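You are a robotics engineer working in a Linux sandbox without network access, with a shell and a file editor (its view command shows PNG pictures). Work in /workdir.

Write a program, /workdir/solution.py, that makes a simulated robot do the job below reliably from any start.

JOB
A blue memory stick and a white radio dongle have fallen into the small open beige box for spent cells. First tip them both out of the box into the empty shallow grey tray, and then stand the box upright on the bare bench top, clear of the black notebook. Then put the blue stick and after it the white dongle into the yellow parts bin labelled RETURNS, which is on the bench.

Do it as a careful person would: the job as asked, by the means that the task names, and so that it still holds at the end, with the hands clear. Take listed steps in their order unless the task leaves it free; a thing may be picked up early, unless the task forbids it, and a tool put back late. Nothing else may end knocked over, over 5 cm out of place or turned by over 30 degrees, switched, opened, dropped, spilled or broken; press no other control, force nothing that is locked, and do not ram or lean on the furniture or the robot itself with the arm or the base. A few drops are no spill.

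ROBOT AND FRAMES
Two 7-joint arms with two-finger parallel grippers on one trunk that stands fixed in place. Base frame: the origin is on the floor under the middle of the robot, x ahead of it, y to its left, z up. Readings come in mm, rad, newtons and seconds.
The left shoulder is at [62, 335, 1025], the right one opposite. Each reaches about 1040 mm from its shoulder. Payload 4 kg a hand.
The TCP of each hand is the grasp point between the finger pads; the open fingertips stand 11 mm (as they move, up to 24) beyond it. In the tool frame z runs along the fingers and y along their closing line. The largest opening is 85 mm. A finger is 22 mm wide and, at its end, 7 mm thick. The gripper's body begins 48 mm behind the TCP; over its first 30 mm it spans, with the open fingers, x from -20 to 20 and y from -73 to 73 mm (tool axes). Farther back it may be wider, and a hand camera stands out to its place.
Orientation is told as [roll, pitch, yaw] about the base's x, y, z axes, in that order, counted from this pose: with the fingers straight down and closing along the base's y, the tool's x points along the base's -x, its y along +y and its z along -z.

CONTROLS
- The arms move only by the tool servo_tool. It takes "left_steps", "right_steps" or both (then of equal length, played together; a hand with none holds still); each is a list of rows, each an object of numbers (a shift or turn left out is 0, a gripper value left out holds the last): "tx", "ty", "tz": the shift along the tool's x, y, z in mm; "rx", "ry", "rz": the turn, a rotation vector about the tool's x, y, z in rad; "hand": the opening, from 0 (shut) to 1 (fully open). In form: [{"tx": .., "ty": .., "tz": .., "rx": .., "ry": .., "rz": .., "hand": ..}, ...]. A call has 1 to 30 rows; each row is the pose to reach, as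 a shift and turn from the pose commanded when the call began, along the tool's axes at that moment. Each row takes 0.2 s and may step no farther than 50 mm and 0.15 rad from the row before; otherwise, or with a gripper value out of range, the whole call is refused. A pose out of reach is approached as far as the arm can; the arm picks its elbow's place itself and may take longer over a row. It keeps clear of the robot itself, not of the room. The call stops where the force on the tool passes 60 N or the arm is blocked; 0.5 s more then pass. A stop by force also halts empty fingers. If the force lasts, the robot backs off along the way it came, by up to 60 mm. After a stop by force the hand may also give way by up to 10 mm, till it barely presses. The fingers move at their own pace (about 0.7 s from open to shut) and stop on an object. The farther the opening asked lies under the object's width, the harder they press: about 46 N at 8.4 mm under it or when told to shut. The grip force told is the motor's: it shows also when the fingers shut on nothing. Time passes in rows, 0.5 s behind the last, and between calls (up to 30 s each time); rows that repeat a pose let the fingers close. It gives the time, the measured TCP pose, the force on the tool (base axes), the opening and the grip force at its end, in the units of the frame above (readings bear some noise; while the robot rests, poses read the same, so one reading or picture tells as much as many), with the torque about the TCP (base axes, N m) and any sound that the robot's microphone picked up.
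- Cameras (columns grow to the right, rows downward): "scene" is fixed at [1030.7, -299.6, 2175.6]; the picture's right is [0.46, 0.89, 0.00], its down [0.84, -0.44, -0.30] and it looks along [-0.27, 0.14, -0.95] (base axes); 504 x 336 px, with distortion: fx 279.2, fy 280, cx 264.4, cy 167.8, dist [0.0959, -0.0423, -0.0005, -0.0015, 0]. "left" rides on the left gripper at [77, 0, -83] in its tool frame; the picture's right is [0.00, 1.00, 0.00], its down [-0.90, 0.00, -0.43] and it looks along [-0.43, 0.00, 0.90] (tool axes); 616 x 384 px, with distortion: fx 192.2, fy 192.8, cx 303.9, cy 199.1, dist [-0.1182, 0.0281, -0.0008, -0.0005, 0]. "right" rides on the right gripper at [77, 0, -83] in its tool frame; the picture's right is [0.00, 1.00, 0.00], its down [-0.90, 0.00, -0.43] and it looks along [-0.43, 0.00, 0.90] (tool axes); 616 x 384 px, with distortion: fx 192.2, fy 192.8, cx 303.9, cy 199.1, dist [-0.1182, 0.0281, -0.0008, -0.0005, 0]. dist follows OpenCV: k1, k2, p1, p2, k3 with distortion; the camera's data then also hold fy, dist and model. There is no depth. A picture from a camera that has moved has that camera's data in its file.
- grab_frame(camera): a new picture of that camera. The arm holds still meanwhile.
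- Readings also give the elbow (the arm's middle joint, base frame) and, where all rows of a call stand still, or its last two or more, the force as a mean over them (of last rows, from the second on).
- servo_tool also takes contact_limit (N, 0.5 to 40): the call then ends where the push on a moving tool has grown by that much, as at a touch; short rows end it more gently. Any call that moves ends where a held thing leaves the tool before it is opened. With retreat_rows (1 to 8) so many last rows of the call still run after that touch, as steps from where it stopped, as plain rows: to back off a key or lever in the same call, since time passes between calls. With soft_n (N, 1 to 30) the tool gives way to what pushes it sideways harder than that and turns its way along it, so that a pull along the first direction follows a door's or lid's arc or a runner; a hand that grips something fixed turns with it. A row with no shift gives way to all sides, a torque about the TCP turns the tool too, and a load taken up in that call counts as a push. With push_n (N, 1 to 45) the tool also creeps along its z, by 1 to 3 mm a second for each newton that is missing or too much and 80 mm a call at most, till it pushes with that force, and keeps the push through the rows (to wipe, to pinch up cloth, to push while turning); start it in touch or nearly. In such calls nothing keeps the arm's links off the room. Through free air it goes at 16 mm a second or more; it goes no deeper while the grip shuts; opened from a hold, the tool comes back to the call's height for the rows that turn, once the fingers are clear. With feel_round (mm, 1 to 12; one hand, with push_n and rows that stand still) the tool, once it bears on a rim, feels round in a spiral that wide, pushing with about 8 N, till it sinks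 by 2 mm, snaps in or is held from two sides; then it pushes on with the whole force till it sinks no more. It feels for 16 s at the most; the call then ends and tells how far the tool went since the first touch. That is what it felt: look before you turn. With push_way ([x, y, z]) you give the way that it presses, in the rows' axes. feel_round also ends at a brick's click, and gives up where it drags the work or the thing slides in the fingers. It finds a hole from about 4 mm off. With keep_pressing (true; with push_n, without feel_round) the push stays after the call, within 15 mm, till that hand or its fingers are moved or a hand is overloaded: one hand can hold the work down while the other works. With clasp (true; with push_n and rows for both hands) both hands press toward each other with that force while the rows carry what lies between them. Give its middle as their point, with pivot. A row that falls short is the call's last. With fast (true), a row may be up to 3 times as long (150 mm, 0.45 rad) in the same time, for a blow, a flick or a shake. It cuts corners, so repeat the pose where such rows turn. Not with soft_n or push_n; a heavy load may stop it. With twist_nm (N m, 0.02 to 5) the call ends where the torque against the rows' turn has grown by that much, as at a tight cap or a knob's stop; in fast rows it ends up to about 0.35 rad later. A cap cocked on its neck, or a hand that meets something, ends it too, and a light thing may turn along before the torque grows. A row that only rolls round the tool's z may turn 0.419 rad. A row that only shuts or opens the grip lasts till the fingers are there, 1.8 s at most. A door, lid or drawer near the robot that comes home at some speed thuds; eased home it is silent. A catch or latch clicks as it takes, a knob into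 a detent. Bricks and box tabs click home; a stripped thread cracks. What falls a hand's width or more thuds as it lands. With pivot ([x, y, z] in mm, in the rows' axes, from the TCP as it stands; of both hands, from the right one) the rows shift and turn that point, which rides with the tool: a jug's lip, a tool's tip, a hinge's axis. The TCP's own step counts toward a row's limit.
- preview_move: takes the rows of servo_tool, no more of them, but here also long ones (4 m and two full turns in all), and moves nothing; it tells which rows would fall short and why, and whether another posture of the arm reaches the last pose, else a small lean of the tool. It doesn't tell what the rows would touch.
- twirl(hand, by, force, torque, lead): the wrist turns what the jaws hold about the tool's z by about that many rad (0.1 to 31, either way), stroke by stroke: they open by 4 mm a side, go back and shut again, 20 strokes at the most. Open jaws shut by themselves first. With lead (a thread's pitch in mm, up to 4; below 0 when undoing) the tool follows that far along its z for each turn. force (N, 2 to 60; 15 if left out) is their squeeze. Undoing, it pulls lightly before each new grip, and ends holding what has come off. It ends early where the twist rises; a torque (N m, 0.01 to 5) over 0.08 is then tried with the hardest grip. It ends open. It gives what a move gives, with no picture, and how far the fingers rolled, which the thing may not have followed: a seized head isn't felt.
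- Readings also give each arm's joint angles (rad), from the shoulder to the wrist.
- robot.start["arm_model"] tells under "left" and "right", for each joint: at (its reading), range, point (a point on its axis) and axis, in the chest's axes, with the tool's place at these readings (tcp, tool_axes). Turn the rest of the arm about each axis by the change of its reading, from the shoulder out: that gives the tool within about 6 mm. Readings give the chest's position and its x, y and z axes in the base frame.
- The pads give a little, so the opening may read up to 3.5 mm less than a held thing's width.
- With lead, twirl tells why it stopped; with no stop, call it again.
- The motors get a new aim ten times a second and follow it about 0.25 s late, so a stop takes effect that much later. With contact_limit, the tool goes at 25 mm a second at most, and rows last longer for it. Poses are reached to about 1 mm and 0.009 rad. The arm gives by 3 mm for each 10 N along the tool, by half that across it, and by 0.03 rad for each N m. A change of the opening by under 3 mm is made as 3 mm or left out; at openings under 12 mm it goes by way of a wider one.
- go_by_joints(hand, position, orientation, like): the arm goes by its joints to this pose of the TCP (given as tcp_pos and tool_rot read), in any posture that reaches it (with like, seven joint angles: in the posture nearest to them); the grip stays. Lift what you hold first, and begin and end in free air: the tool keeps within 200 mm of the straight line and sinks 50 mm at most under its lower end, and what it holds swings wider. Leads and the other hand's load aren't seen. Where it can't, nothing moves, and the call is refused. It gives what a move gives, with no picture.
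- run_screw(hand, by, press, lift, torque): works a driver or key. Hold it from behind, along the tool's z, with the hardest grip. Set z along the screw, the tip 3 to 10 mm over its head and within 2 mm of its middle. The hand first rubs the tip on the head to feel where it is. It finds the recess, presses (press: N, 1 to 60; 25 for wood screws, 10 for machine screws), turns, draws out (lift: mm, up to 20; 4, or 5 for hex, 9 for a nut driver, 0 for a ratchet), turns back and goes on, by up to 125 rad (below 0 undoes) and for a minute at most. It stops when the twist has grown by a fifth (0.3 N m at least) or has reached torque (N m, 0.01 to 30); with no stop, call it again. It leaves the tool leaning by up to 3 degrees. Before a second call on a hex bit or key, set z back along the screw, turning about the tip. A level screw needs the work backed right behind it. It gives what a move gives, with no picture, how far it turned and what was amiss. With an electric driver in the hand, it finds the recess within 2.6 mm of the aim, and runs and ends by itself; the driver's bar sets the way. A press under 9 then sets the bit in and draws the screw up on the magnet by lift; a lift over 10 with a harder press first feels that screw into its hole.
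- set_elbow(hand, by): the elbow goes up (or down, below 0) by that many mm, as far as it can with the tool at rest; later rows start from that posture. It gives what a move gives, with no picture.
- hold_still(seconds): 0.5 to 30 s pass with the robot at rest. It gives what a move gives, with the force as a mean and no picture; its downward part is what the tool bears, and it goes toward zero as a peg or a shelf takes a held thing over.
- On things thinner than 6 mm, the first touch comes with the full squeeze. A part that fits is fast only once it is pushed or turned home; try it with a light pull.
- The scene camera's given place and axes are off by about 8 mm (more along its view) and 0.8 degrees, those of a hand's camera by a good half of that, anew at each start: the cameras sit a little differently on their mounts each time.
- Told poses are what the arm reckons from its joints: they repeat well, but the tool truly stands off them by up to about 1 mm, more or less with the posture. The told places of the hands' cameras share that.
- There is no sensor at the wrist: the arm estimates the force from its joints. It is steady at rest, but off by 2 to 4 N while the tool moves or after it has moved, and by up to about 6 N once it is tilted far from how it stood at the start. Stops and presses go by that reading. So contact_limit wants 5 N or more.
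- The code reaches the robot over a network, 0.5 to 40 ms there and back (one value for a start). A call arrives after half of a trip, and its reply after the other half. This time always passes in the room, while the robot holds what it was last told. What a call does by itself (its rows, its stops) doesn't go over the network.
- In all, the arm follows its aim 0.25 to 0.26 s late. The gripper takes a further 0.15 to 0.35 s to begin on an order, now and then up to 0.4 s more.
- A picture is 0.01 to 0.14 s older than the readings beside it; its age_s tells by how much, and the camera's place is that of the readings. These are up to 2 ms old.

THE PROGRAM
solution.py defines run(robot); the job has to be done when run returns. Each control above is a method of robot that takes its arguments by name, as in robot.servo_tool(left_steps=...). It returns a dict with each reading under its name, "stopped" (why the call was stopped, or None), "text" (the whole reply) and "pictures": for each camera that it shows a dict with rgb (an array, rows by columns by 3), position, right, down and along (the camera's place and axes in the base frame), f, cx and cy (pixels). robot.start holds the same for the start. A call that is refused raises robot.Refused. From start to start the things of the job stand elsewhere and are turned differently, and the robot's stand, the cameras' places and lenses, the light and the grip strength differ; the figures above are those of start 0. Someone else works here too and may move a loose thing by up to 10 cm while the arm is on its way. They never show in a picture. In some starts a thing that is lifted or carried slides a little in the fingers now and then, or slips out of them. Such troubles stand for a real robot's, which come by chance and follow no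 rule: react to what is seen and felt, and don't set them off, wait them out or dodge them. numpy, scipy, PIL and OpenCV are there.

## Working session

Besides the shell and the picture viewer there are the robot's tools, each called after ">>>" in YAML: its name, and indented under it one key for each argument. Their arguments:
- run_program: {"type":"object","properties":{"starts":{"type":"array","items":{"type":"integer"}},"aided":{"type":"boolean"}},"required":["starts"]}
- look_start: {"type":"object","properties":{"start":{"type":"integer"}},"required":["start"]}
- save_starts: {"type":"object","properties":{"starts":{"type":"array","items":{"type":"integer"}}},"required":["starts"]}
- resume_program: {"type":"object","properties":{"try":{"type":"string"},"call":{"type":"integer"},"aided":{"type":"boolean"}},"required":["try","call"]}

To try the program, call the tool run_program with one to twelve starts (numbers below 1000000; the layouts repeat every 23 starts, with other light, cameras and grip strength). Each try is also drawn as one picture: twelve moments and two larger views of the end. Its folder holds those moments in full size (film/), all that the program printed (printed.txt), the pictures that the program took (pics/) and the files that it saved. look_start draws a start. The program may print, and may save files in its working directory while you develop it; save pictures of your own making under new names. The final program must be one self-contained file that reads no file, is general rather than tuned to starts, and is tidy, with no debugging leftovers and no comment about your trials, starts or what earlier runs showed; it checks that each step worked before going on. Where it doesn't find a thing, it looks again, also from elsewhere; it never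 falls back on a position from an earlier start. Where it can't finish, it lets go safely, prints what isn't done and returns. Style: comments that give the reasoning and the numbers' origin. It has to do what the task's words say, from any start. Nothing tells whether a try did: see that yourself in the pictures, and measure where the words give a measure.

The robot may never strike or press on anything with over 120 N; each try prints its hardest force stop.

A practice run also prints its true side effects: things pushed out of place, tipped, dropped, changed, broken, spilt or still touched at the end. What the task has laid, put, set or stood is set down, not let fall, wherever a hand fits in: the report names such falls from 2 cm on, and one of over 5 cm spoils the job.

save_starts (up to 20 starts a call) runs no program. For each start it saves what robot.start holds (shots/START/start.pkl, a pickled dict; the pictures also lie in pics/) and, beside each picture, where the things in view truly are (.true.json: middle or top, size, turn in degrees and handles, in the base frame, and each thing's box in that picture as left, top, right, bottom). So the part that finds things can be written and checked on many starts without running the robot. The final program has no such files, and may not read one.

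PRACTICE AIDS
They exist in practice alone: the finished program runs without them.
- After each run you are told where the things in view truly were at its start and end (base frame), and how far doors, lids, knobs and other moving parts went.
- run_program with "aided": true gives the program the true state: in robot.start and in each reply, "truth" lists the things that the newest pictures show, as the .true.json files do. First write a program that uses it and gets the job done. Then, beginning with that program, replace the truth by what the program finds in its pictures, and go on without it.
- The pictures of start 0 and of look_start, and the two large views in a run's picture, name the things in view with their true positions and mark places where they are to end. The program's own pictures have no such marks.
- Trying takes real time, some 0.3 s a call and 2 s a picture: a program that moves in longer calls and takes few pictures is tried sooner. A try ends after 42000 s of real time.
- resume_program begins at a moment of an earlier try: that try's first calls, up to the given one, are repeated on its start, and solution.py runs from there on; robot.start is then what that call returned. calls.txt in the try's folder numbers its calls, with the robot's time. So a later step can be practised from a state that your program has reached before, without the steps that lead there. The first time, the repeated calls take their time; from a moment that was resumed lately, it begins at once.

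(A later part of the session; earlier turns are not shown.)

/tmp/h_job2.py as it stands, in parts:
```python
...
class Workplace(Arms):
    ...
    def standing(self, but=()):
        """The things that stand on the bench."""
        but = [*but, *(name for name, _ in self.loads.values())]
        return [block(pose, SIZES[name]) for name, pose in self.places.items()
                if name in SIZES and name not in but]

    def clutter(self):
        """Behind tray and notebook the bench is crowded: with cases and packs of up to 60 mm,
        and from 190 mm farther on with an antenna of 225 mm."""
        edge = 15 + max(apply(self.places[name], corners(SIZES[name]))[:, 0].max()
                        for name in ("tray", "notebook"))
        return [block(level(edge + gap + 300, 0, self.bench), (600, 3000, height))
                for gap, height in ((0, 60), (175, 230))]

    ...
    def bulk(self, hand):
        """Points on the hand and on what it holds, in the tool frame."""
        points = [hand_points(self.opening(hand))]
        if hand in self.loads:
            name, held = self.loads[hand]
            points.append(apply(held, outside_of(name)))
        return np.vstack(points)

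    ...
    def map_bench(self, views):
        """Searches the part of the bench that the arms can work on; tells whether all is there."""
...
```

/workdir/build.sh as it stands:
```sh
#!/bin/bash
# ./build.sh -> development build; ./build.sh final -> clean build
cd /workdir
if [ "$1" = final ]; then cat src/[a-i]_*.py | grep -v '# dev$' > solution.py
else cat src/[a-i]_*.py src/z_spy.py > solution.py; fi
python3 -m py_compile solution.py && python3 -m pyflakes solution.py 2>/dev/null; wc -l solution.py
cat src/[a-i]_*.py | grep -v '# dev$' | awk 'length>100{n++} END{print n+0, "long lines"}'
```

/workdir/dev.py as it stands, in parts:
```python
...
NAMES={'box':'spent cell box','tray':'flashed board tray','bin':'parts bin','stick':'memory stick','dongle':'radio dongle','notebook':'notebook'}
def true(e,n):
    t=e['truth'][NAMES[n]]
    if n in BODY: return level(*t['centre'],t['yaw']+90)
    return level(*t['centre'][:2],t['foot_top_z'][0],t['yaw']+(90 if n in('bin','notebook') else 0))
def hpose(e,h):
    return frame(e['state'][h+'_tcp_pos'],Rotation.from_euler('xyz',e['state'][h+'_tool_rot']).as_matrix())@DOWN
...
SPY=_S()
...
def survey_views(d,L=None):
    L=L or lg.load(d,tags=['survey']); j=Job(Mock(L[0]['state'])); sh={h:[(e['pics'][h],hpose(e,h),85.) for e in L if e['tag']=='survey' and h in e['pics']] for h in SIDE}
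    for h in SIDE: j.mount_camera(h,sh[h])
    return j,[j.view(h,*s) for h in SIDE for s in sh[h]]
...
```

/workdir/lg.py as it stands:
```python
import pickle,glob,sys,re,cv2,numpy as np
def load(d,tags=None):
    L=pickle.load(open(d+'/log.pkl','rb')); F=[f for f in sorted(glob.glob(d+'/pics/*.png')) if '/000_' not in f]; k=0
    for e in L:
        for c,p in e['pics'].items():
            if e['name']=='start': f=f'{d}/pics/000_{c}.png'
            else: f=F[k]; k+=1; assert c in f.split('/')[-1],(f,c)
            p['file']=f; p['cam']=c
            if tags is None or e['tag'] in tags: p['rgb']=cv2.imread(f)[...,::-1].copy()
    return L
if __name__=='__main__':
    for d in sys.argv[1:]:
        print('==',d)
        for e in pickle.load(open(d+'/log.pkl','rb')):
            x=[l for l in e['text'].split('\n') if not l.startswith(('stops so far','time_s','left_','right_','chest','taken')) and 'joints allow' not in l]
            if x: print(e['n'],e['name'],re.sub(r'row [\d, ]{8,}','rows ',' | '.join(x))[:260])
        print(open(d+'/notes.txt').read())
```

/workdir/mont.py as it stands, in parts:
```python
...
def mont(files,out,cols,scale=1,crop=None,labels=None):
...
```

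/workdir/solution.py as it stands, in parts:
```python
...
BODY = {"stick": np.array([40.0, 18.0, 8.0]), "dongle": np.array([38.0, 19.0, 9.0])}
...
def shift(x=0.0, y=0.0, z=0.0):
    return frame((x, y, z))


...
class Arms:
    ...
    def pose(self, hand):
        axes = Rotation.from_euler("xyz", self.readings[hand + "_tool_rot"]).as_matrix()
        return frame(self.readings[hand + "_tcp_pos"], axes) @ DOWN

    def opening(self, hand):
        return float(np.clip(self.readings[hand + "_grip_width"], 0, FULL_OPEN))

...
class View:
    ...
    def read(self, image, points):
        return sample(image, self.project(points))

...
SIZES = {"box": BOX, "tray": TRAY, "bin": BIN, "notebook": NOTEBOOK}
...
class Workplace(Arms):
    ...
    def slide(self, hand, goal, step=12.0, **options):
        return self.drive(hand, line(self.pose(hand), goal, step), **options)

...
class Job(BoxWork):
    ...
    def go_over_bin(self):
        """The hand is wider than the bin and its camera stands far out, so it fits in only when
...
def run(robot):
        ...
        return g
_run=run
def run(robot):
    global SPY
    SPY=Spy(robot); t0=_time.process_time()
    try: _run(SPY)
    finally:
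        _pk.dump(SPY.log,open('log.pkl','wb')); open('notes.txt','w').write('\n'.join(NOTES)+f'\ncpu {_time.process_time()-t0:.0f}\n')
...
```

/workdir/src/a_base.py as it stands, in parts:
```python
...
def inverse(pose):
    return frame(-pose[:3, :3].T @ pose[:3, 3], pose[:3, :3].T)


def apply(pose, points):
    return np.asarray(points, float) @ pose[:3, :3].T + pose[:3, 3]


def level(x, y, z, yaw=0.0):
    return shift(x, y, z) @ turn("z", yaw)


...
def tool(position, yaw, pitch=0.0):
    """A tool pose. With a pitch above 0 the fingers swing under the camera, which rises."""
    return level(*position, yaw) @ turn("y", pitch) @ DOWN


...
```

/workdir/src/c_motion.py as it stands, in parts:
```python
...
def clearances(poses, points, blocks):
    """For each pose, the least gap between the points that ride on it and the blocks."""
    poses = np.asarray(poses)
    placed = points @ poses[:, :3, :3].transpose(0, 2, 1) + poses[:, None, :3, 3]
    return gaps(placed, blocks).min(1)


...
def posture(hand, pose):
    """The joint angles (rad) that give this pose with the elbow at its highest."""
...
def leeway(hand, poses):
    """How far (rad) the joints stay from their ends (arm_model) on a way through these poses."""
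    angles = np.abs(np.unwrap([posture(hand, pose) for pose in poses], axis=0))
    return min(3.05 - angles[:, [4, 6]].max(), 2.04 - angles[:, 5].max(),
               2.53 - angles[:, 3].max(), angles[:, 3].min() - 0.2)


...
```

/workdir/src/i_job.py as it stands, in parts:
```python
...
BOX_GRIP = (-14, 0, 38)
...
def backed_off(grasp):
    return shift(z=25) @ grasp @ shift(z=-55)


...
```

>>> run_program:
  starts: [26,30,32,35,36,37]
  aided: true

```text
start 26: the program ran to its end; ended at 174 s after 88 calls; force stops 0; side effects: none; picture: runs/013_start26/film.png
truly, at the start (base frame, mm): spent cell box middle [480.0, 200.0, 953.0], turned 0.0 degrees; flashed board tray middle [398.0, 31.0, 917.0], turned 20.0 degrees; bench top top [630.0, -90.0, 910.0], turned -90.0 degrees; parts bin middle [428.0, -172.0, 972.0], turned 60.0 degrees; radio dongle middle [476.0, 200.0, 939.0], turned -90.0 degrees; notebook middle [490.0, 210.0, 916.0], turned -90.0 degrees; case lid middle [645.0, -150.0, 945.0], turned -90.0 degrees; field case middle [645.0, -150.0, 927.0], turned -90.0 degrees; pen middle [630.0, 30.0, 915.0], turned -78.0 degrees
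truly, at the end (base frame, mm): spent cell box middle [426.0, 93.0, 954.0], turned 117.0 degrees; flashed board tray middle [396.0, 30.0, 917.0], turned 20.0 degrees; bench top top [630.0, -90.0, 910.0], turned -90.0 degrees; memory stick middle [389.0, 45.0, 923.0], turned 98.0 degrees; parts bin middle [428.0, -172.0, 972.0], turned 60.0 degrees; radio dongle middle [357.0, 34.0, 918.0], turned -101.0 degrees; soldering iron middle [670.0, -571.0, 949.0], turned -90.0 degrees; microfibre cloth middle [563.0, 658.0, 921.0], its own corners [[453.0, 751.0, 922.0], [468.0, 554.0, 921.0], [666.0, 568.0, 921.0], [651.0, 765.0, 921.0]], 100% lying open; radio board middle [682.0, 442.0, 918.0], turned -88.0 degrees; iron rest middle [670.0, -588.0, 937.0], turned -90.0 degrees; notebook middle [490.0, 210.0, 916.0], turned -90.0 degrees; radio board middle [682.0, 368.0, 918.0], turned -93.0 degrees; blank board tray middle [710.0, 405.0, 917.0], turned -90.0 degrees; iron cord middle [732.0, -506.0, 917.0]; mug middle [750.0, 590.0, 967.0], turned 110.0 degrees; radio board middle [739.0, 442.0, 918.0], turned -89.0 degrees
truly, parts that move: flash button slides from 0 (shut) to 2 (open) mm: -0 at the start, -0 to -0 on the way, -0 at the end
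Setback: the right hand finds no bare place for the box.
Setback: the right hand finds no bare place for the box.
Setback: the right hand finds no bare place for the box.
Setback: the right hand finds no bare place for the box.
Setback: the right hand finds no bare place for the box.
Setback: the right hand finds no bare place for the box.
Stopped: six tries at it have failed. Not done: stand the box on the bare bench; put the stick into the bin; put the dongle into the bin.

start 30: the program ran to its end; ended at 293 s after 169 calls; force stops 0; side effects: none; picture: runs/013_start30/film.png
truly, at the start (base frame, mm): spent cell box middle [480.0, 250.0, 953.0], turned 0.0 degrees; flashed board tray middle [511.0, 2.0, 917.0], turned -145.0 degrees; bench top top [630.0, -40.0, 910.0], turned -90.0 degrees; parts bin middle [446.0, -203.0, 972.0], turned -94.0 degrees; radio dongle middle [476.0, 250.0, 939.0], turned -90.0 degrees; notebook middle [490.0, 260.0, 916.0], turned -90.0 degrees; case lid middle [645.0, -100.0, 945.0], turned -90.0 degrees; field case middle [645.0, -100.0, 927.0], turned -90.0 degrees; pen middle [630.0, 80.0, 915.0], turned -78.0 degrees
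truly, at the end (base frame, mm): spent cell box middle [485.0, 445.0, 940.0], turned -30.0 degrees; flashed board tray middle [511.0, 2.0, 917.0], turned -145.0 degrees; bench top top [630.0, -40.0, 910.0], turned -90.0 degrees; memory stick middle [489.0, -227.0, 918.0], turned 36.0 degrees; parts bin middle [446.0, -203.0, 972.0], turned -94.0 degrees; radio dongle middle [410.0, -171.0, 918.0], turned 151.0 degrees; soldering iron middle [670.0, -521.0, 949.0], turned -90.0 degrees; notebook middle [490.0, 260.0, 916.0], turned -90.0 degrees; iron rest middle [670.0, -538.0, 937.0], turned -90.0 degrees; radio board middle [682.0, 492.0, 918.0], turned -88.0 degrees; radio board middle [682.0, 418.0, 918.0], turned -93.0 degrees; microfibre cloth middle [563.0, 708.0, 921.0], its own corners [[453.0, 801.0, 922.0], [468.0, 604.0, 921.0], [666.0, 618.0, 921.0], [651.0, 815.0, 921.0]], 100% lying open; blank board tray middle [710.0, 455.0, 917.0], turned -90.0 degrees; iron cord middle [732.0, -456.0, 917.0]; radio board middle [739.0, 492.0, 918.0], turned -89.0 degrees; radio board middle [739.0, 418.0, 918.0], turned -91.0 degrees
truly, parts that move: sweep button slides from 0 (shut) to 2 (open) mm: -0 at the start, -0 to -0 on the way, -0 at the end; analyser switch turns from -12 (shut) to 12 (open) degrees: -12 at the start, -12 to -12 on the way, -12 at the end; start button slides from 0 (shut) to 2 (open) mm: -0 at the start, -0 to -0 on the way, -0 at the end; flash button slides from 0 (shut) to 2 (open) mm: -0 at the start, -0 to -0 on the way, -0 at the end
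The job is done.

start 32: the program ran to its end; ended at 352 s after 205 calls; force stops 0; side effects: none; picture: runs/013_start32/film.png
truly, at the start (base frame, mm): spent cell box middle [480.0, 150.0, 953.0], turned 0.0 degrees; flashed board tray middle [412.0, -52.0, 917.0], turned -118.0 degrees; bench top top [630.0, -140.0, 910.0], turned -90.0 degrees; parts bin middle [446.0, -484.0, 972.0], turned 23.0 degrees; radio dongle middle [476.0, 150.0, 939.0], turned -90.0 degrees; notebook middle [490.0, 160.0, 916.0], turned -90.0 degrees; case lid middle [645.0, -200.0, 945.0], turned -90.0 degrees; field case middle [645.0, -200.0, 927.0], turned -90.0 degrees; pen middle [630.0, -20.0, 915.0], turned -78.0 degrees
truly, at the end (base frame, mm): spent cell box middle [501.0, 349.0, 940.0], turned -45.0 degrees; flashed board tray middle [412.0, -52.0, 917.0], turned -118.0 degrees; bench top top [630.0, -140.0, 910.0], turned -90.0 degrees; memory stick middle [455.0, -551.0, 918.0], turned 153.0 degrees; parts bin middle [446.0, -484.0, 972.0], turned 23.0 degrees; radio dongle middle [424.0, -495.0, 918.0], turned -2.0 degrees; microfibre cloth middle [563.0, 608.0, 921.0], its own corners [[453.0, 701.0, 922.0], [468.0, 504.0, 921.0], [666.0, 518.0, 921.0], [651.0, 715.0, 921.0]], 100% lying open; soldering iron middle [670.0, -621.0, 949.0], turned -90.0 degrees; radio board middle [682.0, 392.0, 918.0], turned -88.0 degrees; iron rest middle [670.0, -638.0, 937.0], turned -90.0 degrees; radio board middle [682.0, 318.0, 918.0], turned -93.0 degrees; mug middle [750.0, 540.0, 967.0], turned 110.0 degrees; blank board tray middle [710.0, 355.0, 917.0], turned -90.0 degrees; iron cord middle [732.0, -556.0, 917.0]; notebook middle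 [490.0, 160.0, 916.0], turned -90.0 degrees; radio board middle [739.0, 392.0, 918.0], turned -89.0 degrees
truly, parts that move: flash button slides from 0 (shut) to 2 (open) mm: -0 at the start, -0 to -0 on the way, -0 at the end
Setback: the dongle slipped out of the fingers.
The job is done.

start 35: the program ran to its end; ended at 452 s after 271 calls; force stops 0; side effects: none; picture: runs/013_start35/film.png
truly, at the start (base frame, mm): spent cell box middle [580.0, 200.0, 953.0], turned 0.0 degrees; flashed board tray middle [576.0, -18.0, 917.0], turned -63.0 degrees; bench top top [730.0, -90.0, 910.0], turned -90.0 degrees; parts bin middle [546.0, -385.0, 972.0], turned -137.0 degrees; radio dongle middle [576.0, 200.0, 939.0], turned -90.0 degrees; notebook middle [590.0, 210.0, 916.0], turned -90.0 degrees
truly, at the end (base frame, mm): spent cell box middle [605.0, 405.0, 940.0], turned 0.0 degrees; flashed board tray middle [575.0, -17.0, 917.0], turned -63.0 degrees; bench top top [730.0, -90.0, 910.0], turned -90.0 degrees; memory stick middle [548.0, -358.0, 923.0], turned 157.0 degrees; parts bin middle [546.0, -385.0, 973.0], turned -137.0 degrees; radio dongle middle [98.0, 186.0, 50.0], turned -66.0 degrees; microfibre cloth middle [663.0, 658.0, 921.0], its own corners [[553.0, 751.0, 922.0], [568.0, 554.0, 921.0], [766.0, 568.0, 921.0], [751.0, 765.0, 921.0]], 100% lying open; notebook middle [590.0, 210.0, 916.0], turned -90.0 degrees; soldering iron middle [770.0, -571.0, 949.0], turned -90.0 degrees; radio board middle [782.0, 442.0, 918.0], turned -88.0 degrees; iron rest middle [770.0, -588.0, 937.0], turned -90.0 degrees; radio board middle [782.0, 368.0, 918.0], turned -93.0 degrees
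truly, parts that move: flash button slides from 0 (shut) to 2 (open) mm: -0 at the start, -0 to -0 on the way, -0 at the end; start button slides from 0 (shut) to 2 (open) mm: -0 at the start, -0 to -0 on the way, -0 at the end; sweep button slides from 0 (shut) to 2 (open) mm: -0 at the start, -0 to -0 on the way, -0 at the end; analyser switch turns from -12 (shut) to 12 (open) degrees: -12 at the start, -12 to -12 on the way, -12 at the end; jig lid turns from 0 (shut) to 100 (open) degrees: -0 at the start, -0 to -0 on the way, -0 at the end; top bench drawer slides from 0 (shut) to 380 (open) mm: 0 at the start, 0 to 0 on the way, 0 at the end; fan switch turns from -12 (shut) to 12 (open) degrees: -12 at the start, -12 to -12 on the way, -12 at the end
Setback: the box slipped out of the fingers.
Setback: the left arm finds no way to a place from which to look.
Setback: the stick does not show in the bin.
Setback: the dongle slipped out of the fingers.
Stopped: I can't find the dongle. Not done: put the dongle into the bin.

start 36: the program ran to its end; ended at 298 s after 165 calls; force stops 0; side effects: none; picture: runs/013_start36/film.png
truly, at the start (base frame, mm): spent cell box middle [480.0, 150.0, 953.0], turned 0.0 degrees; flashed board tray middle [469.0, -36.0, 917.0], turned 60.0 degrees; bench top top [630.0, -140.0, 910.0], turned -90.0 degrees; memory stick middle [478.0, 150.0, 931.0], turned -90.0 degrees; parts bin middle [470.0, -453.0, 972.0], turned 45.0 degrees; radio dongle middle [476.0, 150.0, 939.0], turned -90.0 degrees; notebook middle [490.0, 160.0, 916.0], turned -90.0 degrees; pen middle [630.0, -20.0, 915.0], turned -78.0 degrees; case lid middle [645.0, -200.0, 945.0], turned -90.0 degrees
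truly, at the end (base frame, mm): spent cell box middle [503.0, 346.0, 940.0], turned -45.0 degrees; flashed board tray middle [469.0, -36.0, 917.0], turned 60.0 degrees; bench top top [630.0, -140.0, 910.0], turned -90.0 degrees; memory stick middle [494.0, -429.0, 918.0], turned 20.0 degrees; parts bin middle [470.0, -453.0, 972.0], turned 45.0 degrees; radio dongle middle [434.0, -458.0, 918.0], turned -69.0 degrees; microfibre cloth middle [563.0, 608.0, 921.0], its own corners [[453.0, 701.0, 922.0], [468.0, 504.0, 921.0], [666.0, 518.0, 921.0], [651.0, 715.0, 921.0]], 100% lying open; soldering iron middle [670.0, -621.0, 949.0], turned -90.0 degrees; radio board middle [682.0, 392.0, 918.0], turned -88.0 degrees; iron rest middle [670.0, -638.0, 937.0], turned -90.0 degrees; radio board middle [682.0, 318.0, 918.0], turned -93.0 degrees; mug middle [750.0, 540.0, 967.0], turned 110.0 degrees; blank board tray middle [710.0, 355.0, 917.0], turned -90.0 degrees; iron cord middle [732.0, -556.0, 917.0]; notebook middle [490.0, 160.0, 916.0], turned -90.0 degrees; radio board middle [739.0, 392.0, 918.0], turned -89.0 degrees
truly, parts that move: flash button slides from 0 (shut) to 2 (open) mm: -0 at the start, -0 to -0 on the way, -0 at the end; start button slides from 0 (shut) to 2 (open) mm: -0 at the start, -0 to -0 on the way, -0 at the end; sweep button slides from 0 (shut) to 2 (open) mm: -0 at the start, -0 to -0 on the way, -0 at the end
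The job is done.

start 37: the program ran to its end; ended at 301 s after 169 calls; force stops 0; side effects: none; picture: runs/013_start37/film.png
truly, at the start (base frame, mm): spent cell box middle [580.0, 250.0, 953.0], turned 0.0 degrees; flashed board tray middle [560.0, 38.0, 917.0], turned -25.0 degrees; bench top top [730.0, -40.0, 910.0], turned -90.0 degrees; parts bin middle [515.0, -348.0, 972.0], turned -147.0 degrees; radio dongle middle [576.0, 250.0, 939.0], turned -90.0 degrees; notebook middle [590.0, 260.0, 916.0], turned -90.0 degrees
truly, at the end (base frame, mm): spent cell box middle [587.0, 464.0, 940.0], turned -15.0 degrees; flashed board tray middle [558.0, 38.0, 917.0], turned -25.0 degrees; bench top top [730.0, -40.0, 910.0], turned -90.0 degrees; memory stick middle [507.0, -299.0, 918.0], turned -17.0 degrees; parts bin middle [515.0, -348.0, 972.0], turned -147.0 degrees; radio dongle middle [507.0, -375.0, 918.0], turned -32.0 degrees; notebook middle [590.0, 260.0, 916.0], turned -90.0 degrees; soldering iron middle [770.0, -521.0, 949.0], turned -90.0 degrees; microfibre cloth middle [663.0, 708.0, 921.0], its own corners [[553.0, 801.0, 922.0], [568.0, 604.0, 921.0], [766.0, 618.0, 921.0], [751.0, 815.0, 921.0]], 100% lying open; iron rest middle [770.0, -538.0, 937.0], turned -90.0 degrees; radio board middle [782.0, 492.0, 918.0], turned -88.0 degrees; radio board middle [782.0, 418.0, 918.0], turned -93.0 degrees
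truly, parts that move: flash button slides from 0 (shut) to 2 (open) mm: -0 at the start, -0 to -0 on the way, -0 at the end; sweep button slides from 0 (shut) to 2 (open) mm: -0 at the start, -0 to -0 on the way, -0 at the end; analyser switch turns from -12 (shut) to 12 (open) degrees: -12 at the start, -12 to -12 on the way, -12 at the end
Setback: the left arm fell short of its aim.
The job is done.
```

```bash
cd /workdir && python3 lg.py runs/013_start35 | grep -v -e 'held 0' -e strength | cut -c1-200; for s in 26 30 32 36 37; do echo == $s; python3 lg.py runs/013_start$s | grep -e SETB -e slip -e landed -e 'pour ' -e 'plans' -e servo_tool -e SEE -e pinch -e touch| grep -v 'as was asked' | cut -c1-200; done
```

```text
== runs/013_start35
78 servo_tool stopped in row 28 (left hand): the held thing left the tool; the commanded pose is now the measured one
109 servo_tool stopped in row 18 (left hand): the force on the tool changed by as much as was asked; the commanded pose now lies on the row's line, as far along as the tool got
145 servo_tool stopped in row 22 (right hand): the force on the tool changed by as much as was asked; the commanded pose now lies on the row's line, as far along as the tool got
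199 servo_tool stopped in row 13 (right hand): the held thing left the tool; the commanded pose is now the measured one
200 servo_tool heard: thud, thud
[30] mount left 0.55
[30] mount right 0.61
[30] see tray [0.23, -0.18, 2.31] -0.1
[30] see bin [0.52, 0.54, 1.31] -0.21
[30] see box [0.68, -0.71, -0.97] 0.17
[30] see notebook [0.68, -8.71, 1.31] 0.0
[35] see box [1.24, -0.65, 0.47] 0.33
[35] plans left 55 1.55
[35] plans right 40 11.61
[41] grasp left -50 0
[42] pre 0.52 2.5
[51] see tray [-0.48, -1.02, 2.9] 0.2
[51] binfit 8817.0 3.39 0.11
[52] plans left 53 1.4
[54] pour 120.0 38 2.8 [0.0, 0.0] 0.54
[75] see tray [1.34, -0.49, 2.73] 0.04
[75] see stick [0.68, -0.91, 1.34] slope/roll [0.0, 90.0] [914.0, 932.0]
[75] see dongle [0.32, -0.49, 1.62] slope/roll [-0.0, 1.0] [914.0, 923.0]
[75] landed stick [17.47, -7.97, 13.03] -64.43
[75] landed dongle [40.5, 1.1, 8.31] -65.43
[78] slip box [601.9, 316.77, 1024.81] 45.16 50.5
[78] SETBACK the box slipped out of the fingers
[85] see box [1.06, 3.34, 4.15] 3.28
[85] SETBACK the left arm finds no way to a place from which to look
[92] see box [0.43, 3.04, 3.92] 0.19
[98] grasp left -35 180
[99] pre 0.56 8.54
[105] spot [602.68, 405.29, 911.73] 0.0 544
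[109] down True 6.07
[116] see box [-0.26, -0.36, 0.65] 0.58
[123] see bin [-1.79, 1.21, 1.73] -0.41
[133] see tray [-0.32, 0.93, -0.13] 0.24
[133] see stick [-0.66, -0.08, -0.12] slope/roll [0.0, 90.0] [914.0, 932.0]
[133] see dongle [-0.95, 1.17, -1.01] slope/roll [-1.0, 0.0] [914.0, 923.0]
[136] pinch stick 0 11.97 5.08 21.08 8.08
[139] closed 7.9
[142] place 13.16 [-20.37, 15.0, 47.91, 0.28, 0.13, -2.26]
[143] binfit 26253.0 1.8 0.68
[145] down -4.44
[153] SEE stick none [548.0, -358.0, 923.0]
[153] SEE dongle none [554.0, 16.0, 918.0]
[153] SETBACK the stick does not show in the bin
[160] see bin [-0.84, 0.53, -1.13] -0.36
[170] see tray [-0.33, 0.94, -0.34] 0.23
[170] SEE stick none [548.0, -358.0, 923.0]
[170] see dongle [-0.85, 0.81, -1.21] slope/roll [-0.0, 0.0] [914.0, 923.0]
[175] see stick [-1.49, 1.19, -2.07] slope/roll [0.0, 90.0] [914.0, 932.0]
[175] SEE dongle none [554.0, 16.0, 918.0]
[180] see bin [-0.89, 0.44, -1.34] -0.47
[190] see tray [-0.26, 1.02, -0.12] 0.15
[190] SEE stick none [548.0, -358.0, 923.0]
[190] see dongle [-0.81, 0.88, -0.97] slope/roll [-1.0, 0.0] [914.0, 923.0]
[193] pinch dongle 0 8.93 3.6 47.09 38.09
[196] closed 38.0
[199] slip dongle [496.2, -308.86, 1059.33] 11.85 1.7
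[199] SETBACK the dongle slipped out of the fingers
[206] see bin [-1.02, 0.69, -1.12] -0.24
[216] see tray [-0.3, 0.99, -0.03] 0.2
[216] SEE stick none [548.0, -358.0, 923.0]
[216] SEE dongle none [98.0, 186.0, 50.0]
[221] see stick [-1.47, 1.34, -2.12] slope/roll [-0.0, 90.0] [914.0, 932.0]
[221] SEE dongle none [98.0, 186.0, 50.0]
[230] SEE stick none [548.0, -358.0, 923.0]
[230] SEE dongle none [98.0, 186.0, 50.0]
[239] SEE stick none [548.0, -358.0, 923.0]
[239] SEE dongle none [98.0, 186.0, 50.0]
[248] SEE stick none [548.0, -358.0, 923.0]
[248] SEE dongle none [98.0, 186.0, 50.0]
[257] SEE stick none [548.0, -358.0, 923.0]
[257] SEE dongle none [98.0, 186.0, 50.0]
[266] SEE stick none [548.0, -358.0, 923.0]
[266] SEE dongle none [98.0, 186.0, 50.0]
cpu 77

== 26
[35] plans left 21 58.75
[35] plans right 33 0.47
[52] plans right 35 0.17
[54] pour 200.0 38 0.35 [0.0, 0.0] 0.52
[75] landed stick [2.53, -19.15, 13.73] -47.4
[75] landed dongle [38.19, -17.99, 7.36] -31.37
[76] SETBACK the right hand finds no bare place for the box
[77] SETBACK the right hand finds no bare place for the box
[78] SETBACK the right hand finds no bare place for the box
[79] SETBACK the right hand finds no bare place for the box
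[80] SETBACK the right hand finds no bare place for the box
[81] SETBACK the right hand finds no bare place for the box
== 30
[35] plans left 51 41.22
[35] plans right 50 43.7
[52] plans left 44 42.03
[54] pour 70.0 -24 35.05 [0.0, 0.0] 0.08
[75] SEE dongle none [512.0, -1.0, 918.0]
[75] landed stick [7.06, -4.6, 16.17] 8.17
[111] SEE dongle none [512.0, -1.0, 918.0]
[114] pinch stick 0 13.19 6.5 31.01 18.01
[131] SEE dongle none [512.0, -1.0, 918.0]
[146] SEE stick none [489.0, -227.0, 918.0]
[149] pinch dongle 0 12.93 6.5 32.01 19.01
== 32
152 servo_tool heard: thud | stopped in row 13 (right hand): the held thing left the tool; the commanded pose is now the measured one
[35] plans left 49 18.75
[35] plans right 37 21.25
[52] plans left 54 17.71
[54] pour 70.0 24 7.41 [0.0, 0.0] 0.32
[75] landed stick [-0.63, -0.72, 16.64] -7.26
[75] landed dongle [-8.1, 7.43, 8.24] -8.13
[110] pinch stick 0 10.85 3.86 31.0 18.0
[128] SEE dongle none [401.0, -56.0, 918.0]
[143] SEE stick none [455.0, -551.0, 918.0]
[146] pinch dongle 0 12.73 6.5 32.02 19.02
[152] slip dongle [421.25, -369.57, 1062.61] 9.66 0.0
[152] SETBACK the dongle slipped out of the fingers
[169] SEE stick none [455.0, -551.0, 918.0]
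[169] SEE dongle none [413.0, -336.0, 914.0]
[174] SEE dongle none [413.0, -336.0, 914.0]
[183] SEE stick none [455.0, -551.0, 918.0]
[186] pinch dongle 15 11.09 6.5 51.02 38.02
== 36
[35] plans left 59 14.61
[35] plans right 36 16.2
[52] plans left 66 14.24
[55] pour 240.0 24 0.47 [0.0, 0.0] 0.26
[76] landed stick [5.05, 28.15, 9.77] -4.11
[76] landed dongle [-3.04, 3.6, 8.52] -8.6
[110] pinch stick 0 9.2 2.54 46.02 40.02
[127] SEE dongle none [471.0, -36.0, 918.0]
[142] SEE stick none [494.0, -429.0, 918.0]
[145] pinch dongle 0 13.2 6.5 32.0 19.0
== 37
[35] plans left 55 2.31
[35] plans right 45 12.31
[52] plans left 61 2.21
[54] pour 160.0 -38 4.42 [0.0, 0.0] 0.52
[75] landed stick [1.77, -10.06, 9.16] 14.21
[75] landed dongle [35.97, 14.68, 8.99] 30.43
[81] SETBACK the left arm fell short of its aim
[115] pinch stick 0 12.93 6.5 31.0 18.0
[132] SEE dongle none [518.0, 37.0, 918.0]
[147] SEE stick none [507.0, -299.0, 918.0]
[150] pinch dongle 0 11.71 4.22 28.02 19.02
```

```bash
cd /workdir && sed -n '160,175p' runs/013_start35/calls.txt | cut -c1-200; cat > /tmp/j.py <<'E'
from dev import *
L=pickle.load(open('runs/013_start35/log.pkl','rb'))
for e in L:
    if 190<=e['n']<=201 and 'state' in e: print(e['n'],e['name'],e['state']['time_s'],np.round(e['state']['right_tcp_pos']),np.round(e['state']['right_tool_rot'],2),e['state']['right_grip_width'],e['state']['right_grasp_force'],e['truth']['radio dongle']['centre'])
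L=pickle.load(open('runs/013_start37/log.pkl','rb'))
for e in L:
    if 75<=e['n']<=84: print(e['n'],e['name'],*([np.round(e['state']['left_tcp_pos']),e['state']['left_joint angles']] if 'state' in e else []), [l for l in e['text'].split('\n') if 'short' in l])
E
python3 - < /tmp/j.py
```

```text
160 298.7 s grab_frame
161 300.8 s servo_tool
162 300.9 s preview_move
163 304.8 s servo_tool
164 304.8 s grab_frame
165 306.2 s servo_tool
166 306.2 s grab_frame
167 307.6 s servo_tool
168 307.6 s grab_frame
169 308.9 s servo_tool
170 309.0 s grab_frame
171 314.1 s preview_move
172 317.6 s servo_tool
173 317.6 s grab_frame
174 318.8 s servo_tool
175 318.8 s grab_frame
190 grab_frame 334.1 [ 549. -102.  967.] [ 0.    0.   -1.05] 85.1 0.1 [554.0, 16.0, 918.0]
191 servo_tool 338.6 [ 549. -102.  967.] [ 0.    0.   -1.05] 47.2 0.1 [554.0, 16.0, 918.0]
193 servo_tool 340.2 [562.  11. 972.] [ 0.    0.   -0.62] 47.2 0.1 [554.0, 16.0, 918.0]
194 servo_tool 341.3 [562.  10. 954.] [ 0.    0.   -0.62] 47.2 0.2 [554.0, 16.0, 918.0]
195 servo_tool 343.9 [562.  11. 939.] [ 0.   -0.   -0.62] 47.2 0.0 [554.0, 16.0, 918.0]
196 servo_tool 345.7 [562.  11. 939.] [ 0.   -0.   -0.62] 38.0 34.9 [554.0, 17.0, 919.0]
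197 servo_tool 347.2 [562.  11. 973.] [ 0.   -0.   -0.62] 38.0 35.8 [554.0, 17.0, 953.0]
199 servo_tool 351.3 [ 510. -306. 1079.] [-0.03  0.2   0.15] 1.7 1.8 [324.0, 1.0, 739.0]
200 servo_tool 352.7 [ 510. -305. 1149.] [-0.04  0.2   0.14] 0.0 28.9 [98.0, 186.0, 50.0]
201 go_by_joints 355.1 [ 430. -470. 1160.] [ 0.   -0.   -1.05] 0.0 28.7 [98.0, 186.0, 50.0]
75 grab_frame [ 548.  127. 1057.] [0.319, 0.541, -0.134, 1.096, 0.068, 1.506, 0.204] []
76 grab_frame [ 548.  127. 1057.] [0.319, 0.541, -0.134, 1.096, 0.068, 1.506, 0.204] []
78 servo_tool [ 543.  405. 1057.] [-0.077, 0.087, 0.374, 1.997, -0.833, 0.649, -1.204] []
79 servo_tool [544. 469. 986.] [-0.288, 0.316, 0.483, 2.175, -1.546, 0.831, -0.935] []
80 grab_frame [544. 469. 986.] [-0.288, 0.316, 0.483, 2.175, -1.546, 0.831, -0.935] []
81 servo_tool [548. 471. 966.] [-0.33, 0.396, 0.468, 2.218, -1.703, 0.908, -0.735] []
82 grab_frame [548. 471. 966.] [-0.33, 0.396, 0.468, 2.218, -1.703, 0.908, -0.735] []
84 servo_tool [561. 470. 955.] [-0.297, 0.422, 0.459, 2.176, -1.689, 0.853, -0.798] []
```

```bash
cd /workdir && python3 lg.py runs/013_start37 | grep -E '^\[(4[0-9]|5[0-9]|6[0-9]|7[0-9]|8[0-9]|9[0-9])\]' | grep -v strength | cut -c1-160; python3 lg.py runs/013_start37 | grep preview | cut -c1-150; python3 lg.py runs/013_start35 | grep -E '^\[(7[0-9]|8[0-9]|9[0-9]|10[0-9]|15[0-9]|17[0-9])\].*(held|strength)'; cat > /tmp/j.py <<'E'
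from dev import *
d='runs/013_start26'
L=lg.load(d,tags=['survey']); j,views=survey_views(d,L); j.map_bench(views)
e=[e for e in L if e['n']==76][0]; j.readings=e['state']
grip=tool(BOX_GRIP,0,-50); j.loads['right']=('box',inverse(grip))
for spot in ((450,400),(450,380),(500,400),(560,400)):
    for yaw in range(-30,121,15):
        p=level(*spot,910,yaw)@grip
        print(spot,yaw,round(leeway('right',[p,backed_off(p)]),2),posture('right',p),round(clearances([p],j.bulk('right'),j.standing()+j.clutter())[0])) if leeway('right',[p])>-0.25 else None
E
python3 - < /tmp/j.py
```

```text
[41] grasp left -50 0
[42] pre 0.58 4.13
[46] held 0.83 2.19 [-1.22, 0.06, -0.84] 0.64
[51] see tray [-1.8, 0.52, 2.63] 0.58
[51] binfit 5250.0 1.89 0.2
[52] held 0.84 4.01 [-0.08, 0.75, -0.23] 0.34
[52] plans left 61 2.21
[54] pour 160.0 -38 4.42 [0.0, 0.0] 0.52
[55] held 0.8 0.24 [-0.52, 0.96, -0.9] -0.19
[57] held 0.79 3.92 [0.8, -0.17, -0.18] 2.09
[59] held 0.76 0.18 [0.82, -0.18, -0.33] 1.94
[61] held 0.77 0.35 [0.76, -0.18, 0.46] 2.04
[63] held 0.77 0.39 [0.56, 0.45, 0.11] 1.53
[65] held 0.78 0.88 [1.79, 0.4, 0.1] 2.22
[75] see tray [0.7, 0.66, 2.25] -0.06
[75] see stick [-0.02, -0.42, 1.39] slope/roll [-0.0, -0.0] [914.0, 922.0]
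[75] see dongle [1.38, 0.03, 1.21] slope/roll [0.0, -0.0] [914.0, 923.0]
[75] landed stick [1.77, -10.06, 9.16] 14.21
[75] landed dongle [35.97, 14.68, 8.99] 30.43
[76] held 0.68 1.03 [0.34, 0.36, -2.09] 1.92
[79] spot [564.72, 463.88, 911.25] -15.0 674
[80] held 0.66 28.3 [-5.64, 2.04, 65.11] 0.67
[81] SETBACK the left arm fell short of its aim
[82] held 0.51 15.35 [-3.57, 0.68, 31.2] 3.0
[84] spot [582.72, 463.88, 911.25] -15.0 479
[85] held 0.54 11.33 [5.77, -1.56, 39.13] 0.6
[87] held 0.69 24.39 [1.21, -0.78, 0.52] 1.63
[88] down True -1.25
[95] see box [-1.24, 0.39, -0.39] 0.24
[75] stick strength 0.52
[75] dongle strength 0.88
[76] held 0.7 1.69 [0.54, -0.4, 1.28] -1.04
[103] held 0.6 3.79 [1.22, 0.71, 1.34] -6.76
[106] held 0.56 5.54 [-0.34, 0.0, -3.06] -5.99
[108] held 0.59 6.68 [-0.66, -0.11, 3.41] -5.52
[153] stick strength 0.14
[153] dongle strength 0.02
[170] stick strength 0.0
[170] dongle strength 0.72
[175] stick strength 0.37
[175] dongle strength 0.11
(450, 400) -30 -0.2 [1.38 1.43 0.   0.   0.88 1.91 1.46] 60
(450, 400) -15 -0.2 [1.39 1.42 0.   0.   0.88 1.73 1.63] 67
(450, 400) 0 -0.2 [1.39 1.41 0.   0.   0.85 1.54 1.81] 62
(450, 400) 15 0.46 [1.36 1.11 0.   0.66 0.88 1.08 1.72] 54
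(450, 400) 30 0.82 [1.3  0.95 0.   1.02 0.95 0.72 1.76] 50
(450, 400) 45 1.01 [1.21 0.86 0.   1.21 0.95 0.4  1.95] 22
(450, 400) 60 0.15 [1.1  0.83 0.   1.28 0.26 0.16 2.85] 9
(450, 400) 75 0.9 [ 0.99  0.85  0.    1.24 -0.88  0.32 -2.07] 9
(450, 400) 90 0.88 [ 0.89  0.92  0.    1.08 -0.97  0.62 -1.8 ] 9
(450, 400) 105 0.59 [ 0.83  1.06  0.    0.79 -0.91  0.97 -1.72] 9
(450, 400) 120 -0.2 [ 0.79  1.4   0.    0.   -0.84  1.48 -1.87] 9
(450, 380) -30 -0.2 [1.37 1.43 0.   0.   0.88 1.91 1.47] 40
(450, 380) -15 -0.2 [1.39 1.42 0.   0.   0.88 1.73 1.64] 47
(450, 380) 0 -0.2 [1.38 1.4  0.   0.   0.85 1.54 1.82] 46
(450, 380) 15 0.61 [1.35 1.05 0.   0.81 0.92 1.02 1.65] 39
(450, 380) 30 0.92 [1.29 0.91 0.   1.12 1.01 0.68 1.7 ] 36
(450, 380) 45 1.1 [1.2  0.82 0.   1.3  1.03 0.37 1.86] 20
(450, 380) 60 0.11 [1.09 0.79 0.   1.36 0.25 0.12 2.87] 9
(450, 380) 75 1.01 [ 0.97  0.81  0.    1.32 -1.01  0.31 -1.93] 9
(450, 380) 90 0.96 [ 0.87  0.88  0.    1.16 -1.02  0.61 -1.72] 9
(450, 380) 105 0.69 [ 0.81  1.01  0.    0.89 -0.94  0.95 -1.66] 9
(450, 380) 120 0.06 [ 0.77  1.26  0.    0.33 -0.86  1.37 -1.72] 9
(500, 400) -30 -0.2 [1.32 1.43 0.   0.   0.88 1.87 1.5 ] 54
(500, 400) -15 -0.2 [1.33 1.42 0.   0.   0.88 1.68 1.67] 58
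(500, 400) 0 -0.2 [1.32 1.41 0.   0.   0.84 1.49 1.85] 62
(500, 400) 15 0.35 [1.29 1.17 0.   0.55 0.85 1.07 1.83] 54
(500, 400) 30 0.73 [1.22 0.99 0.   0.93 0.89 0.69 1.89] 30
(500, 400) 45 0.85 [1.13 0.91 0.   1.11 0.78 0.38 2.17] 12
(500, 400) 60 -0.02 [ 1.03  0.88  0.    1.17 -0.07  0.22 -3.06] 9
(500, 400) 75 0.9 [ 0.92  0.92  0.    1.1  -0.81  0.41 -2.12] 9
(500, 400) 90 0.7 [ 0.83  1.01  0.    0.9  -0.88  0.73 -1.87] 9
(500, 400) 105 0.28 [ 0.77  1.19  0.    0.48 -0.84  1.11 -1.83] 9
(500, 400) 120 -0.2 [ 0.74  1.41  0.    0.   -0.85  1.51 -1.83] 7
(560, 400) -30 -0.2 [1.26 1.44 0.   0.   0.88 1.82 1.54] -6
(560, 400) -15 -0.2 [1.26 1.43 0.   0.   0.87 1.63 1.71] -2
(560, 400) 0 -0.2 [1.25 1.41 0.   0.   0.82 1.43 1.9 ] 5
(560, 400) 15 0.09 [1.21 1.28 0.   0.29 0.77 1.11 2.01] -2
(560, 400) 30 0.58 [1.14 1.06 0.   0.78 0.77 0.69 2.07] -6
(560, 400) 45 0.58 [1.05 0.98 0.   0.96 0.54 0.4  2.47] -6
(560, 400) 60 0.2 [ 0.95  0.96  0.    0.99 -0.24  0.33 -2.85] -3
(560, 400) 75 0.68 [ 0.85  1.02  0.    0.88 -0.72  0.54 -2.19] 2
(560, 400) 90 0.38 [ 0.77  1.15  0.    0.58 -0.79  0.89 -2.  ] -10
(560, 400) 105 -0.2 [ 0.72  1.41  0.    0.   -0.78  1.34 -2.  ] -16
(560, 400) 120 -0.2 [ 0.69  1.42  0.    0.   -0.86  1.54 -1.79] -30
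```

```bash
cd /workdir && cat > /tmp/j.py <<'E'
from dev import *
d='runs/013_start37'
L=lg.load(d,tags=['held']); ims=[];lab=[]
for e in L:
    if 74<=e['n']<=90 and 'state' in e:
        t=e['truth'][NAMES['box']]; P=hpose(e,'left')
        print(e['n'],e['name'],'box' if NAMES['box'] in e['seen'] else '-',t['centre'],t['tilt'],apply(inverse(P),t['centre']),e['state']['left_grip_width'],e['state']['left_force'])
        if e['tag']=='held' and 'left' in e['pics'] and e['name']=='grab_frame': ims.append(np.clip(e['pics']['left']['rgb'][...,::-1]*1.5,0,255).astype(np.uint8)); lab.append(e['n'])
mont.mont(ims[:6],'m1.png',3,0.7,labels=lab)
E
python3 - < /tmp/j.py
```

```text
74 servo_tool box [542.0, 131.0, 1035.0] 49 [-7.26  0.5  21.89] 69.9 [-2.0, 0.4, -0.5]
75 grab_frame box [542.0, 131.0, 1035.0] 49 [-7.26  0.5  21.89] 69.9 [-2.0, 0.4, -0.5]
76 grab_frame box [542.0, 131.0, 1035.0] 49 [-7.26  0.5  21.89] 69.9 [-2.0, 0.4, -0.5]
78 servo_tool box [560.0, 396.0, 1044.0] 28 [-7.55  0.21 22.15] 69.9 [-0.5, -1.9, -1.2]
79 servo_tool box [569.0, 462.0, 940.0] 0 [19.24 -0.6  49.76] 69.9 [-1.2, 0.1, -0.6]
80 grab_frame box [569.0, 462.0, 940.0] 0 [19.24 -0.6  49.76] 69.9 [-1.2, 0.1, -0.6]
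81 servo_tool box [573.0, 464.0, 940.0] 0 [ 5.91 -0.02 36.62] 69.9 [-2.1, -1.2, 36.6]
82 grab_frame box [573.0, 464.0, 940.0] 0 [ 5.91 -0.02 36.62] 69.9 [-2.1, -1.2, 36.6]
84 servo_tool box [584.0, 464.0, 940.0] 0 [-3.38 -0.04 27.68] 69.9 [-10.2, 0.7, 33.6]
85 grab_frame box [584.0, 464.0, 940.0] 0 [-3.38 -0.04 27.68] 69.9 [-10.2, 0.7, 33.6]
86 servo_tool box [586.0, 464.0, 940.0] 0 [-9.49  0.44 21.16] 69.9 [-9.0, 0.2, 41.5]
87 grab_frame box [586.0, 464.0, 940.0] 0 [-9.49  0.44 21.16] 69.9 [-9.0, 0.2, 41.5]
88 servo_tool box [587.0, 464.0, 940.0] 0 [-9.98  0.17 20.94] 69.9 [-2.7, -0.6, 1.2]
89 servo_tool box [587.0, 464.0, 940.0] 0 [-10.4    0.02  20.48] 85.1 [-2.1, -0.5, -0.6]
90 servo_tool box [587.0, 464.0, 940.0] 0 [ 8.7  -0.78 91.79] 85.1 [0.9, -0.7, 0.0]
```

View /workdir/m1.png

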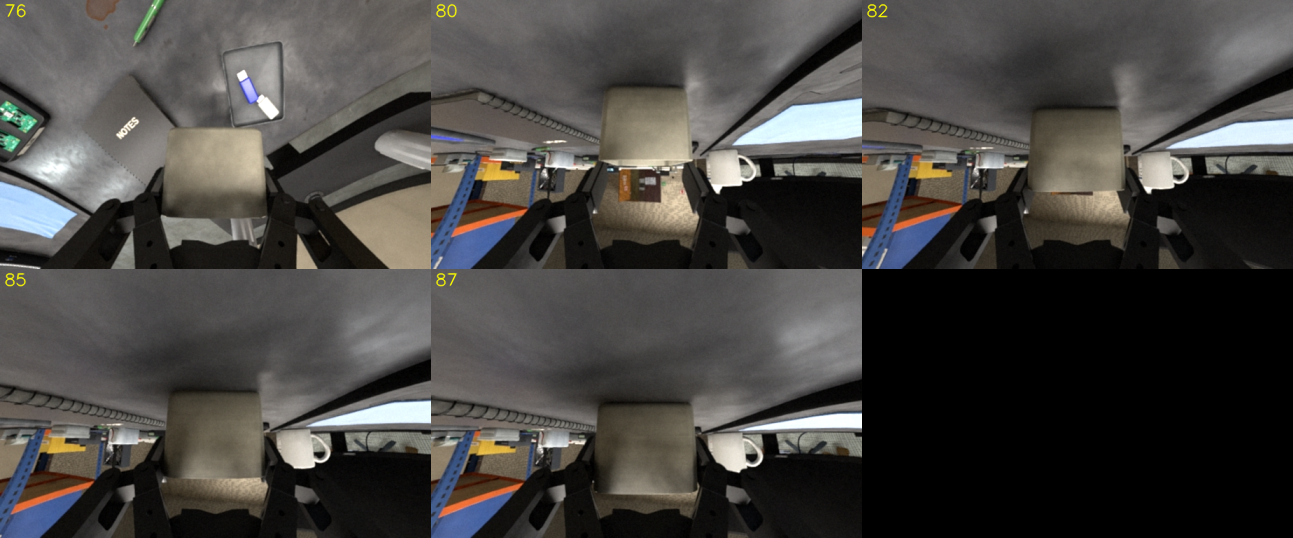

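```bash
cd /workdir && cat > mk.py <<'E'
# usage: mk(run_dir, call, body) -> solution.py that resumes with a Job whose places come from that try's truth
import subprocess,pickle,textwrap
from dev import *
def mk(d,n,body):
    L=pickle.load(open(d+'/log.pkl','rb')); e=[e for e in L if e['n']<=n and 'truth' in e][-1]
    L=lg.load(d,tags=['survey']); j,views=survey_views(d,L); j.map_bench(views)
    places={k:true(e,k) for k in (*SIZES,*BODY) if NAMES[k] in e['truth']}
    pickle.dump(dict(mounts=j.mounts,places=places,bench=910.,bare=j.bare),open('/workdir/state.pkl','wb'))
    subprocess.run('./build.sh',capture_output=True)
    import base64,zlib
    j.bare=tuple(b[::1].astype(np.float32) for b in j.bare)
    blob=base64.b64encode(zlib.compress(pickle.dumps(dict(mounts=j.mounts,places=places,bench=910.,bare=j.bare)))).decode()
    s=open('solution.py').read()
    s=s.replace('_run=run\n',f'def _run(robot):\n    import base64,zlib\n    job=Job(robot); job.__dict__.update(_pk.loads(zlib.decompress(base64.b64decode("{blob}"))))\n'+textwrap.indent(textwrap.dedent(body),'    ')+'\n')
    open('solution.py','w').write(s)
E
python3 - <<'E'
from mk import *
mk('runs/013_start35',195,'''
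h='right'; g=job.pose(h)
print(job.grip(h,35.5), job.readings['right_grasp_force'])
job.loads[h]='dongle',inverse(g)@job.places['dongle']
job.slide(h,shift(z=35)@g,10)
try: job.go_over_bin()
except Setback as s: print(s)
print(job.pose(h)[:3,3],job.opening(h),job.readings['right_grasp_force'],SPY.T['radio dongle']['centre'])
robot.hold_still(seconds=2); robot.grab_frame(camera='scene'); print(SPY.T['radio dongle']['centre'])
''')
E
```

```text
(no output)
```

>>> resume_program:
  try: "runs/013_start35"
  call: 195
  aided: true

```text
start 35: the program ran to its end; ended at 360 s after 7 calls; force stops 0; side effects: none; picture: runs/014_start35/film.png
truly, at the start (base frame, mm): spent cell box middle [580.0, 200.0, 953.0], turned 0.0 degrees; flashed board tray middle [576.0, -18.0, 917.0], turned -63.0 degrees; bench top top [730.0, -90.0, 910.0], turned -90.0 degrees; parts bin middle [546.0, -385.0, 972.0], turned -137.0 degrees; radio dongle middle [576.0, 200.0, 939.0], turned -90.0 degrees; notebook middle [590.0, 210.0, 916.0], turned -90.0 degrees
truly, at the end (base frame, mm): spent cell box middle [605.0, 405.0, 940.0], turned 0.0 degrees; flashed board tray middle [575.0, -17.0, 917.0], turned -63.0 degrees; bench top top [730.0, -90.0, 910.0], turned -90.0 degrees; memory stick middle [548.0, -358.0, 923.0], turned 158.0 degrees; parts bin middle [546.0, -385.0, 972.0], turned -137.0 degrees; radio dongle middle [564.0, -410.0, 918.0], turned -7.0 degrees; soldering iron middle [770.0, -571.0, 949.0], turned -90.0 degrees; iron rest middle [770.0, -588.0, 937.0], turned -90.0 degrees; iron cord middle [832.0, -506.0, 917.0]; case lid middle [745.0, -150.0, 945.0], turned -90.0 degrees; solder reel middle [851.0, -340.0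, 926.0], turned -90.0 degrees; bench brush middle [811.0, -214.0, 916.0], turned -90.0 degrees; microfibre cloth middle [663.0, 658.0, 921.0], its own corners [[553.0, 751.0, 922.0], [568.0, 554.0, 921.0], [766.0, 568.0, 921.0], [751.0, 765.0, 921.0]], 100% lying open; notebook middle [590.0, 210.0, 916.0], turned -90.0 degrees; brass wool pot middle [920.0, -410.0, 931.0], turned -90.0 degrees; repair board middle [880.0, -250.0, 926.0], turned -90.0 degrees
truly, parts that move: flash button slides from 0 (shut) to 2 (open) mm: -0 at the start, -0 to -0 on the way, -0 at the end; start button slides from 0 (shut) to 2 (open) mm: -0 at the start, -0 to -0 on the way, -0 at the end; sweep button slides from 0 (shut) to 2 (open) mm: -0 at the start, -0 to -0 on the way, -0 at the end; analyser switch turns from -12 (shut) to 12 (open) degrees: -12 at the start, -12 to -12 on the way, -12 at the end; jig lid turns from 0 (shut) to 100 (open) degrees: -0 at the start, -0 to -0 on the way, -0 at the end; top bench drawer slides from 0 (shut) to 380 (open) mm: 0 at the start, 0 to 0 on the way, 0 at the end
38.0 16.4
the dongle slipped out of the fingers
[ 538.1 -419.8 1084.6] 33.7 0.1 [564.0, -410.0, 918.0]
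[564.0, -410.0, 918.0]
```

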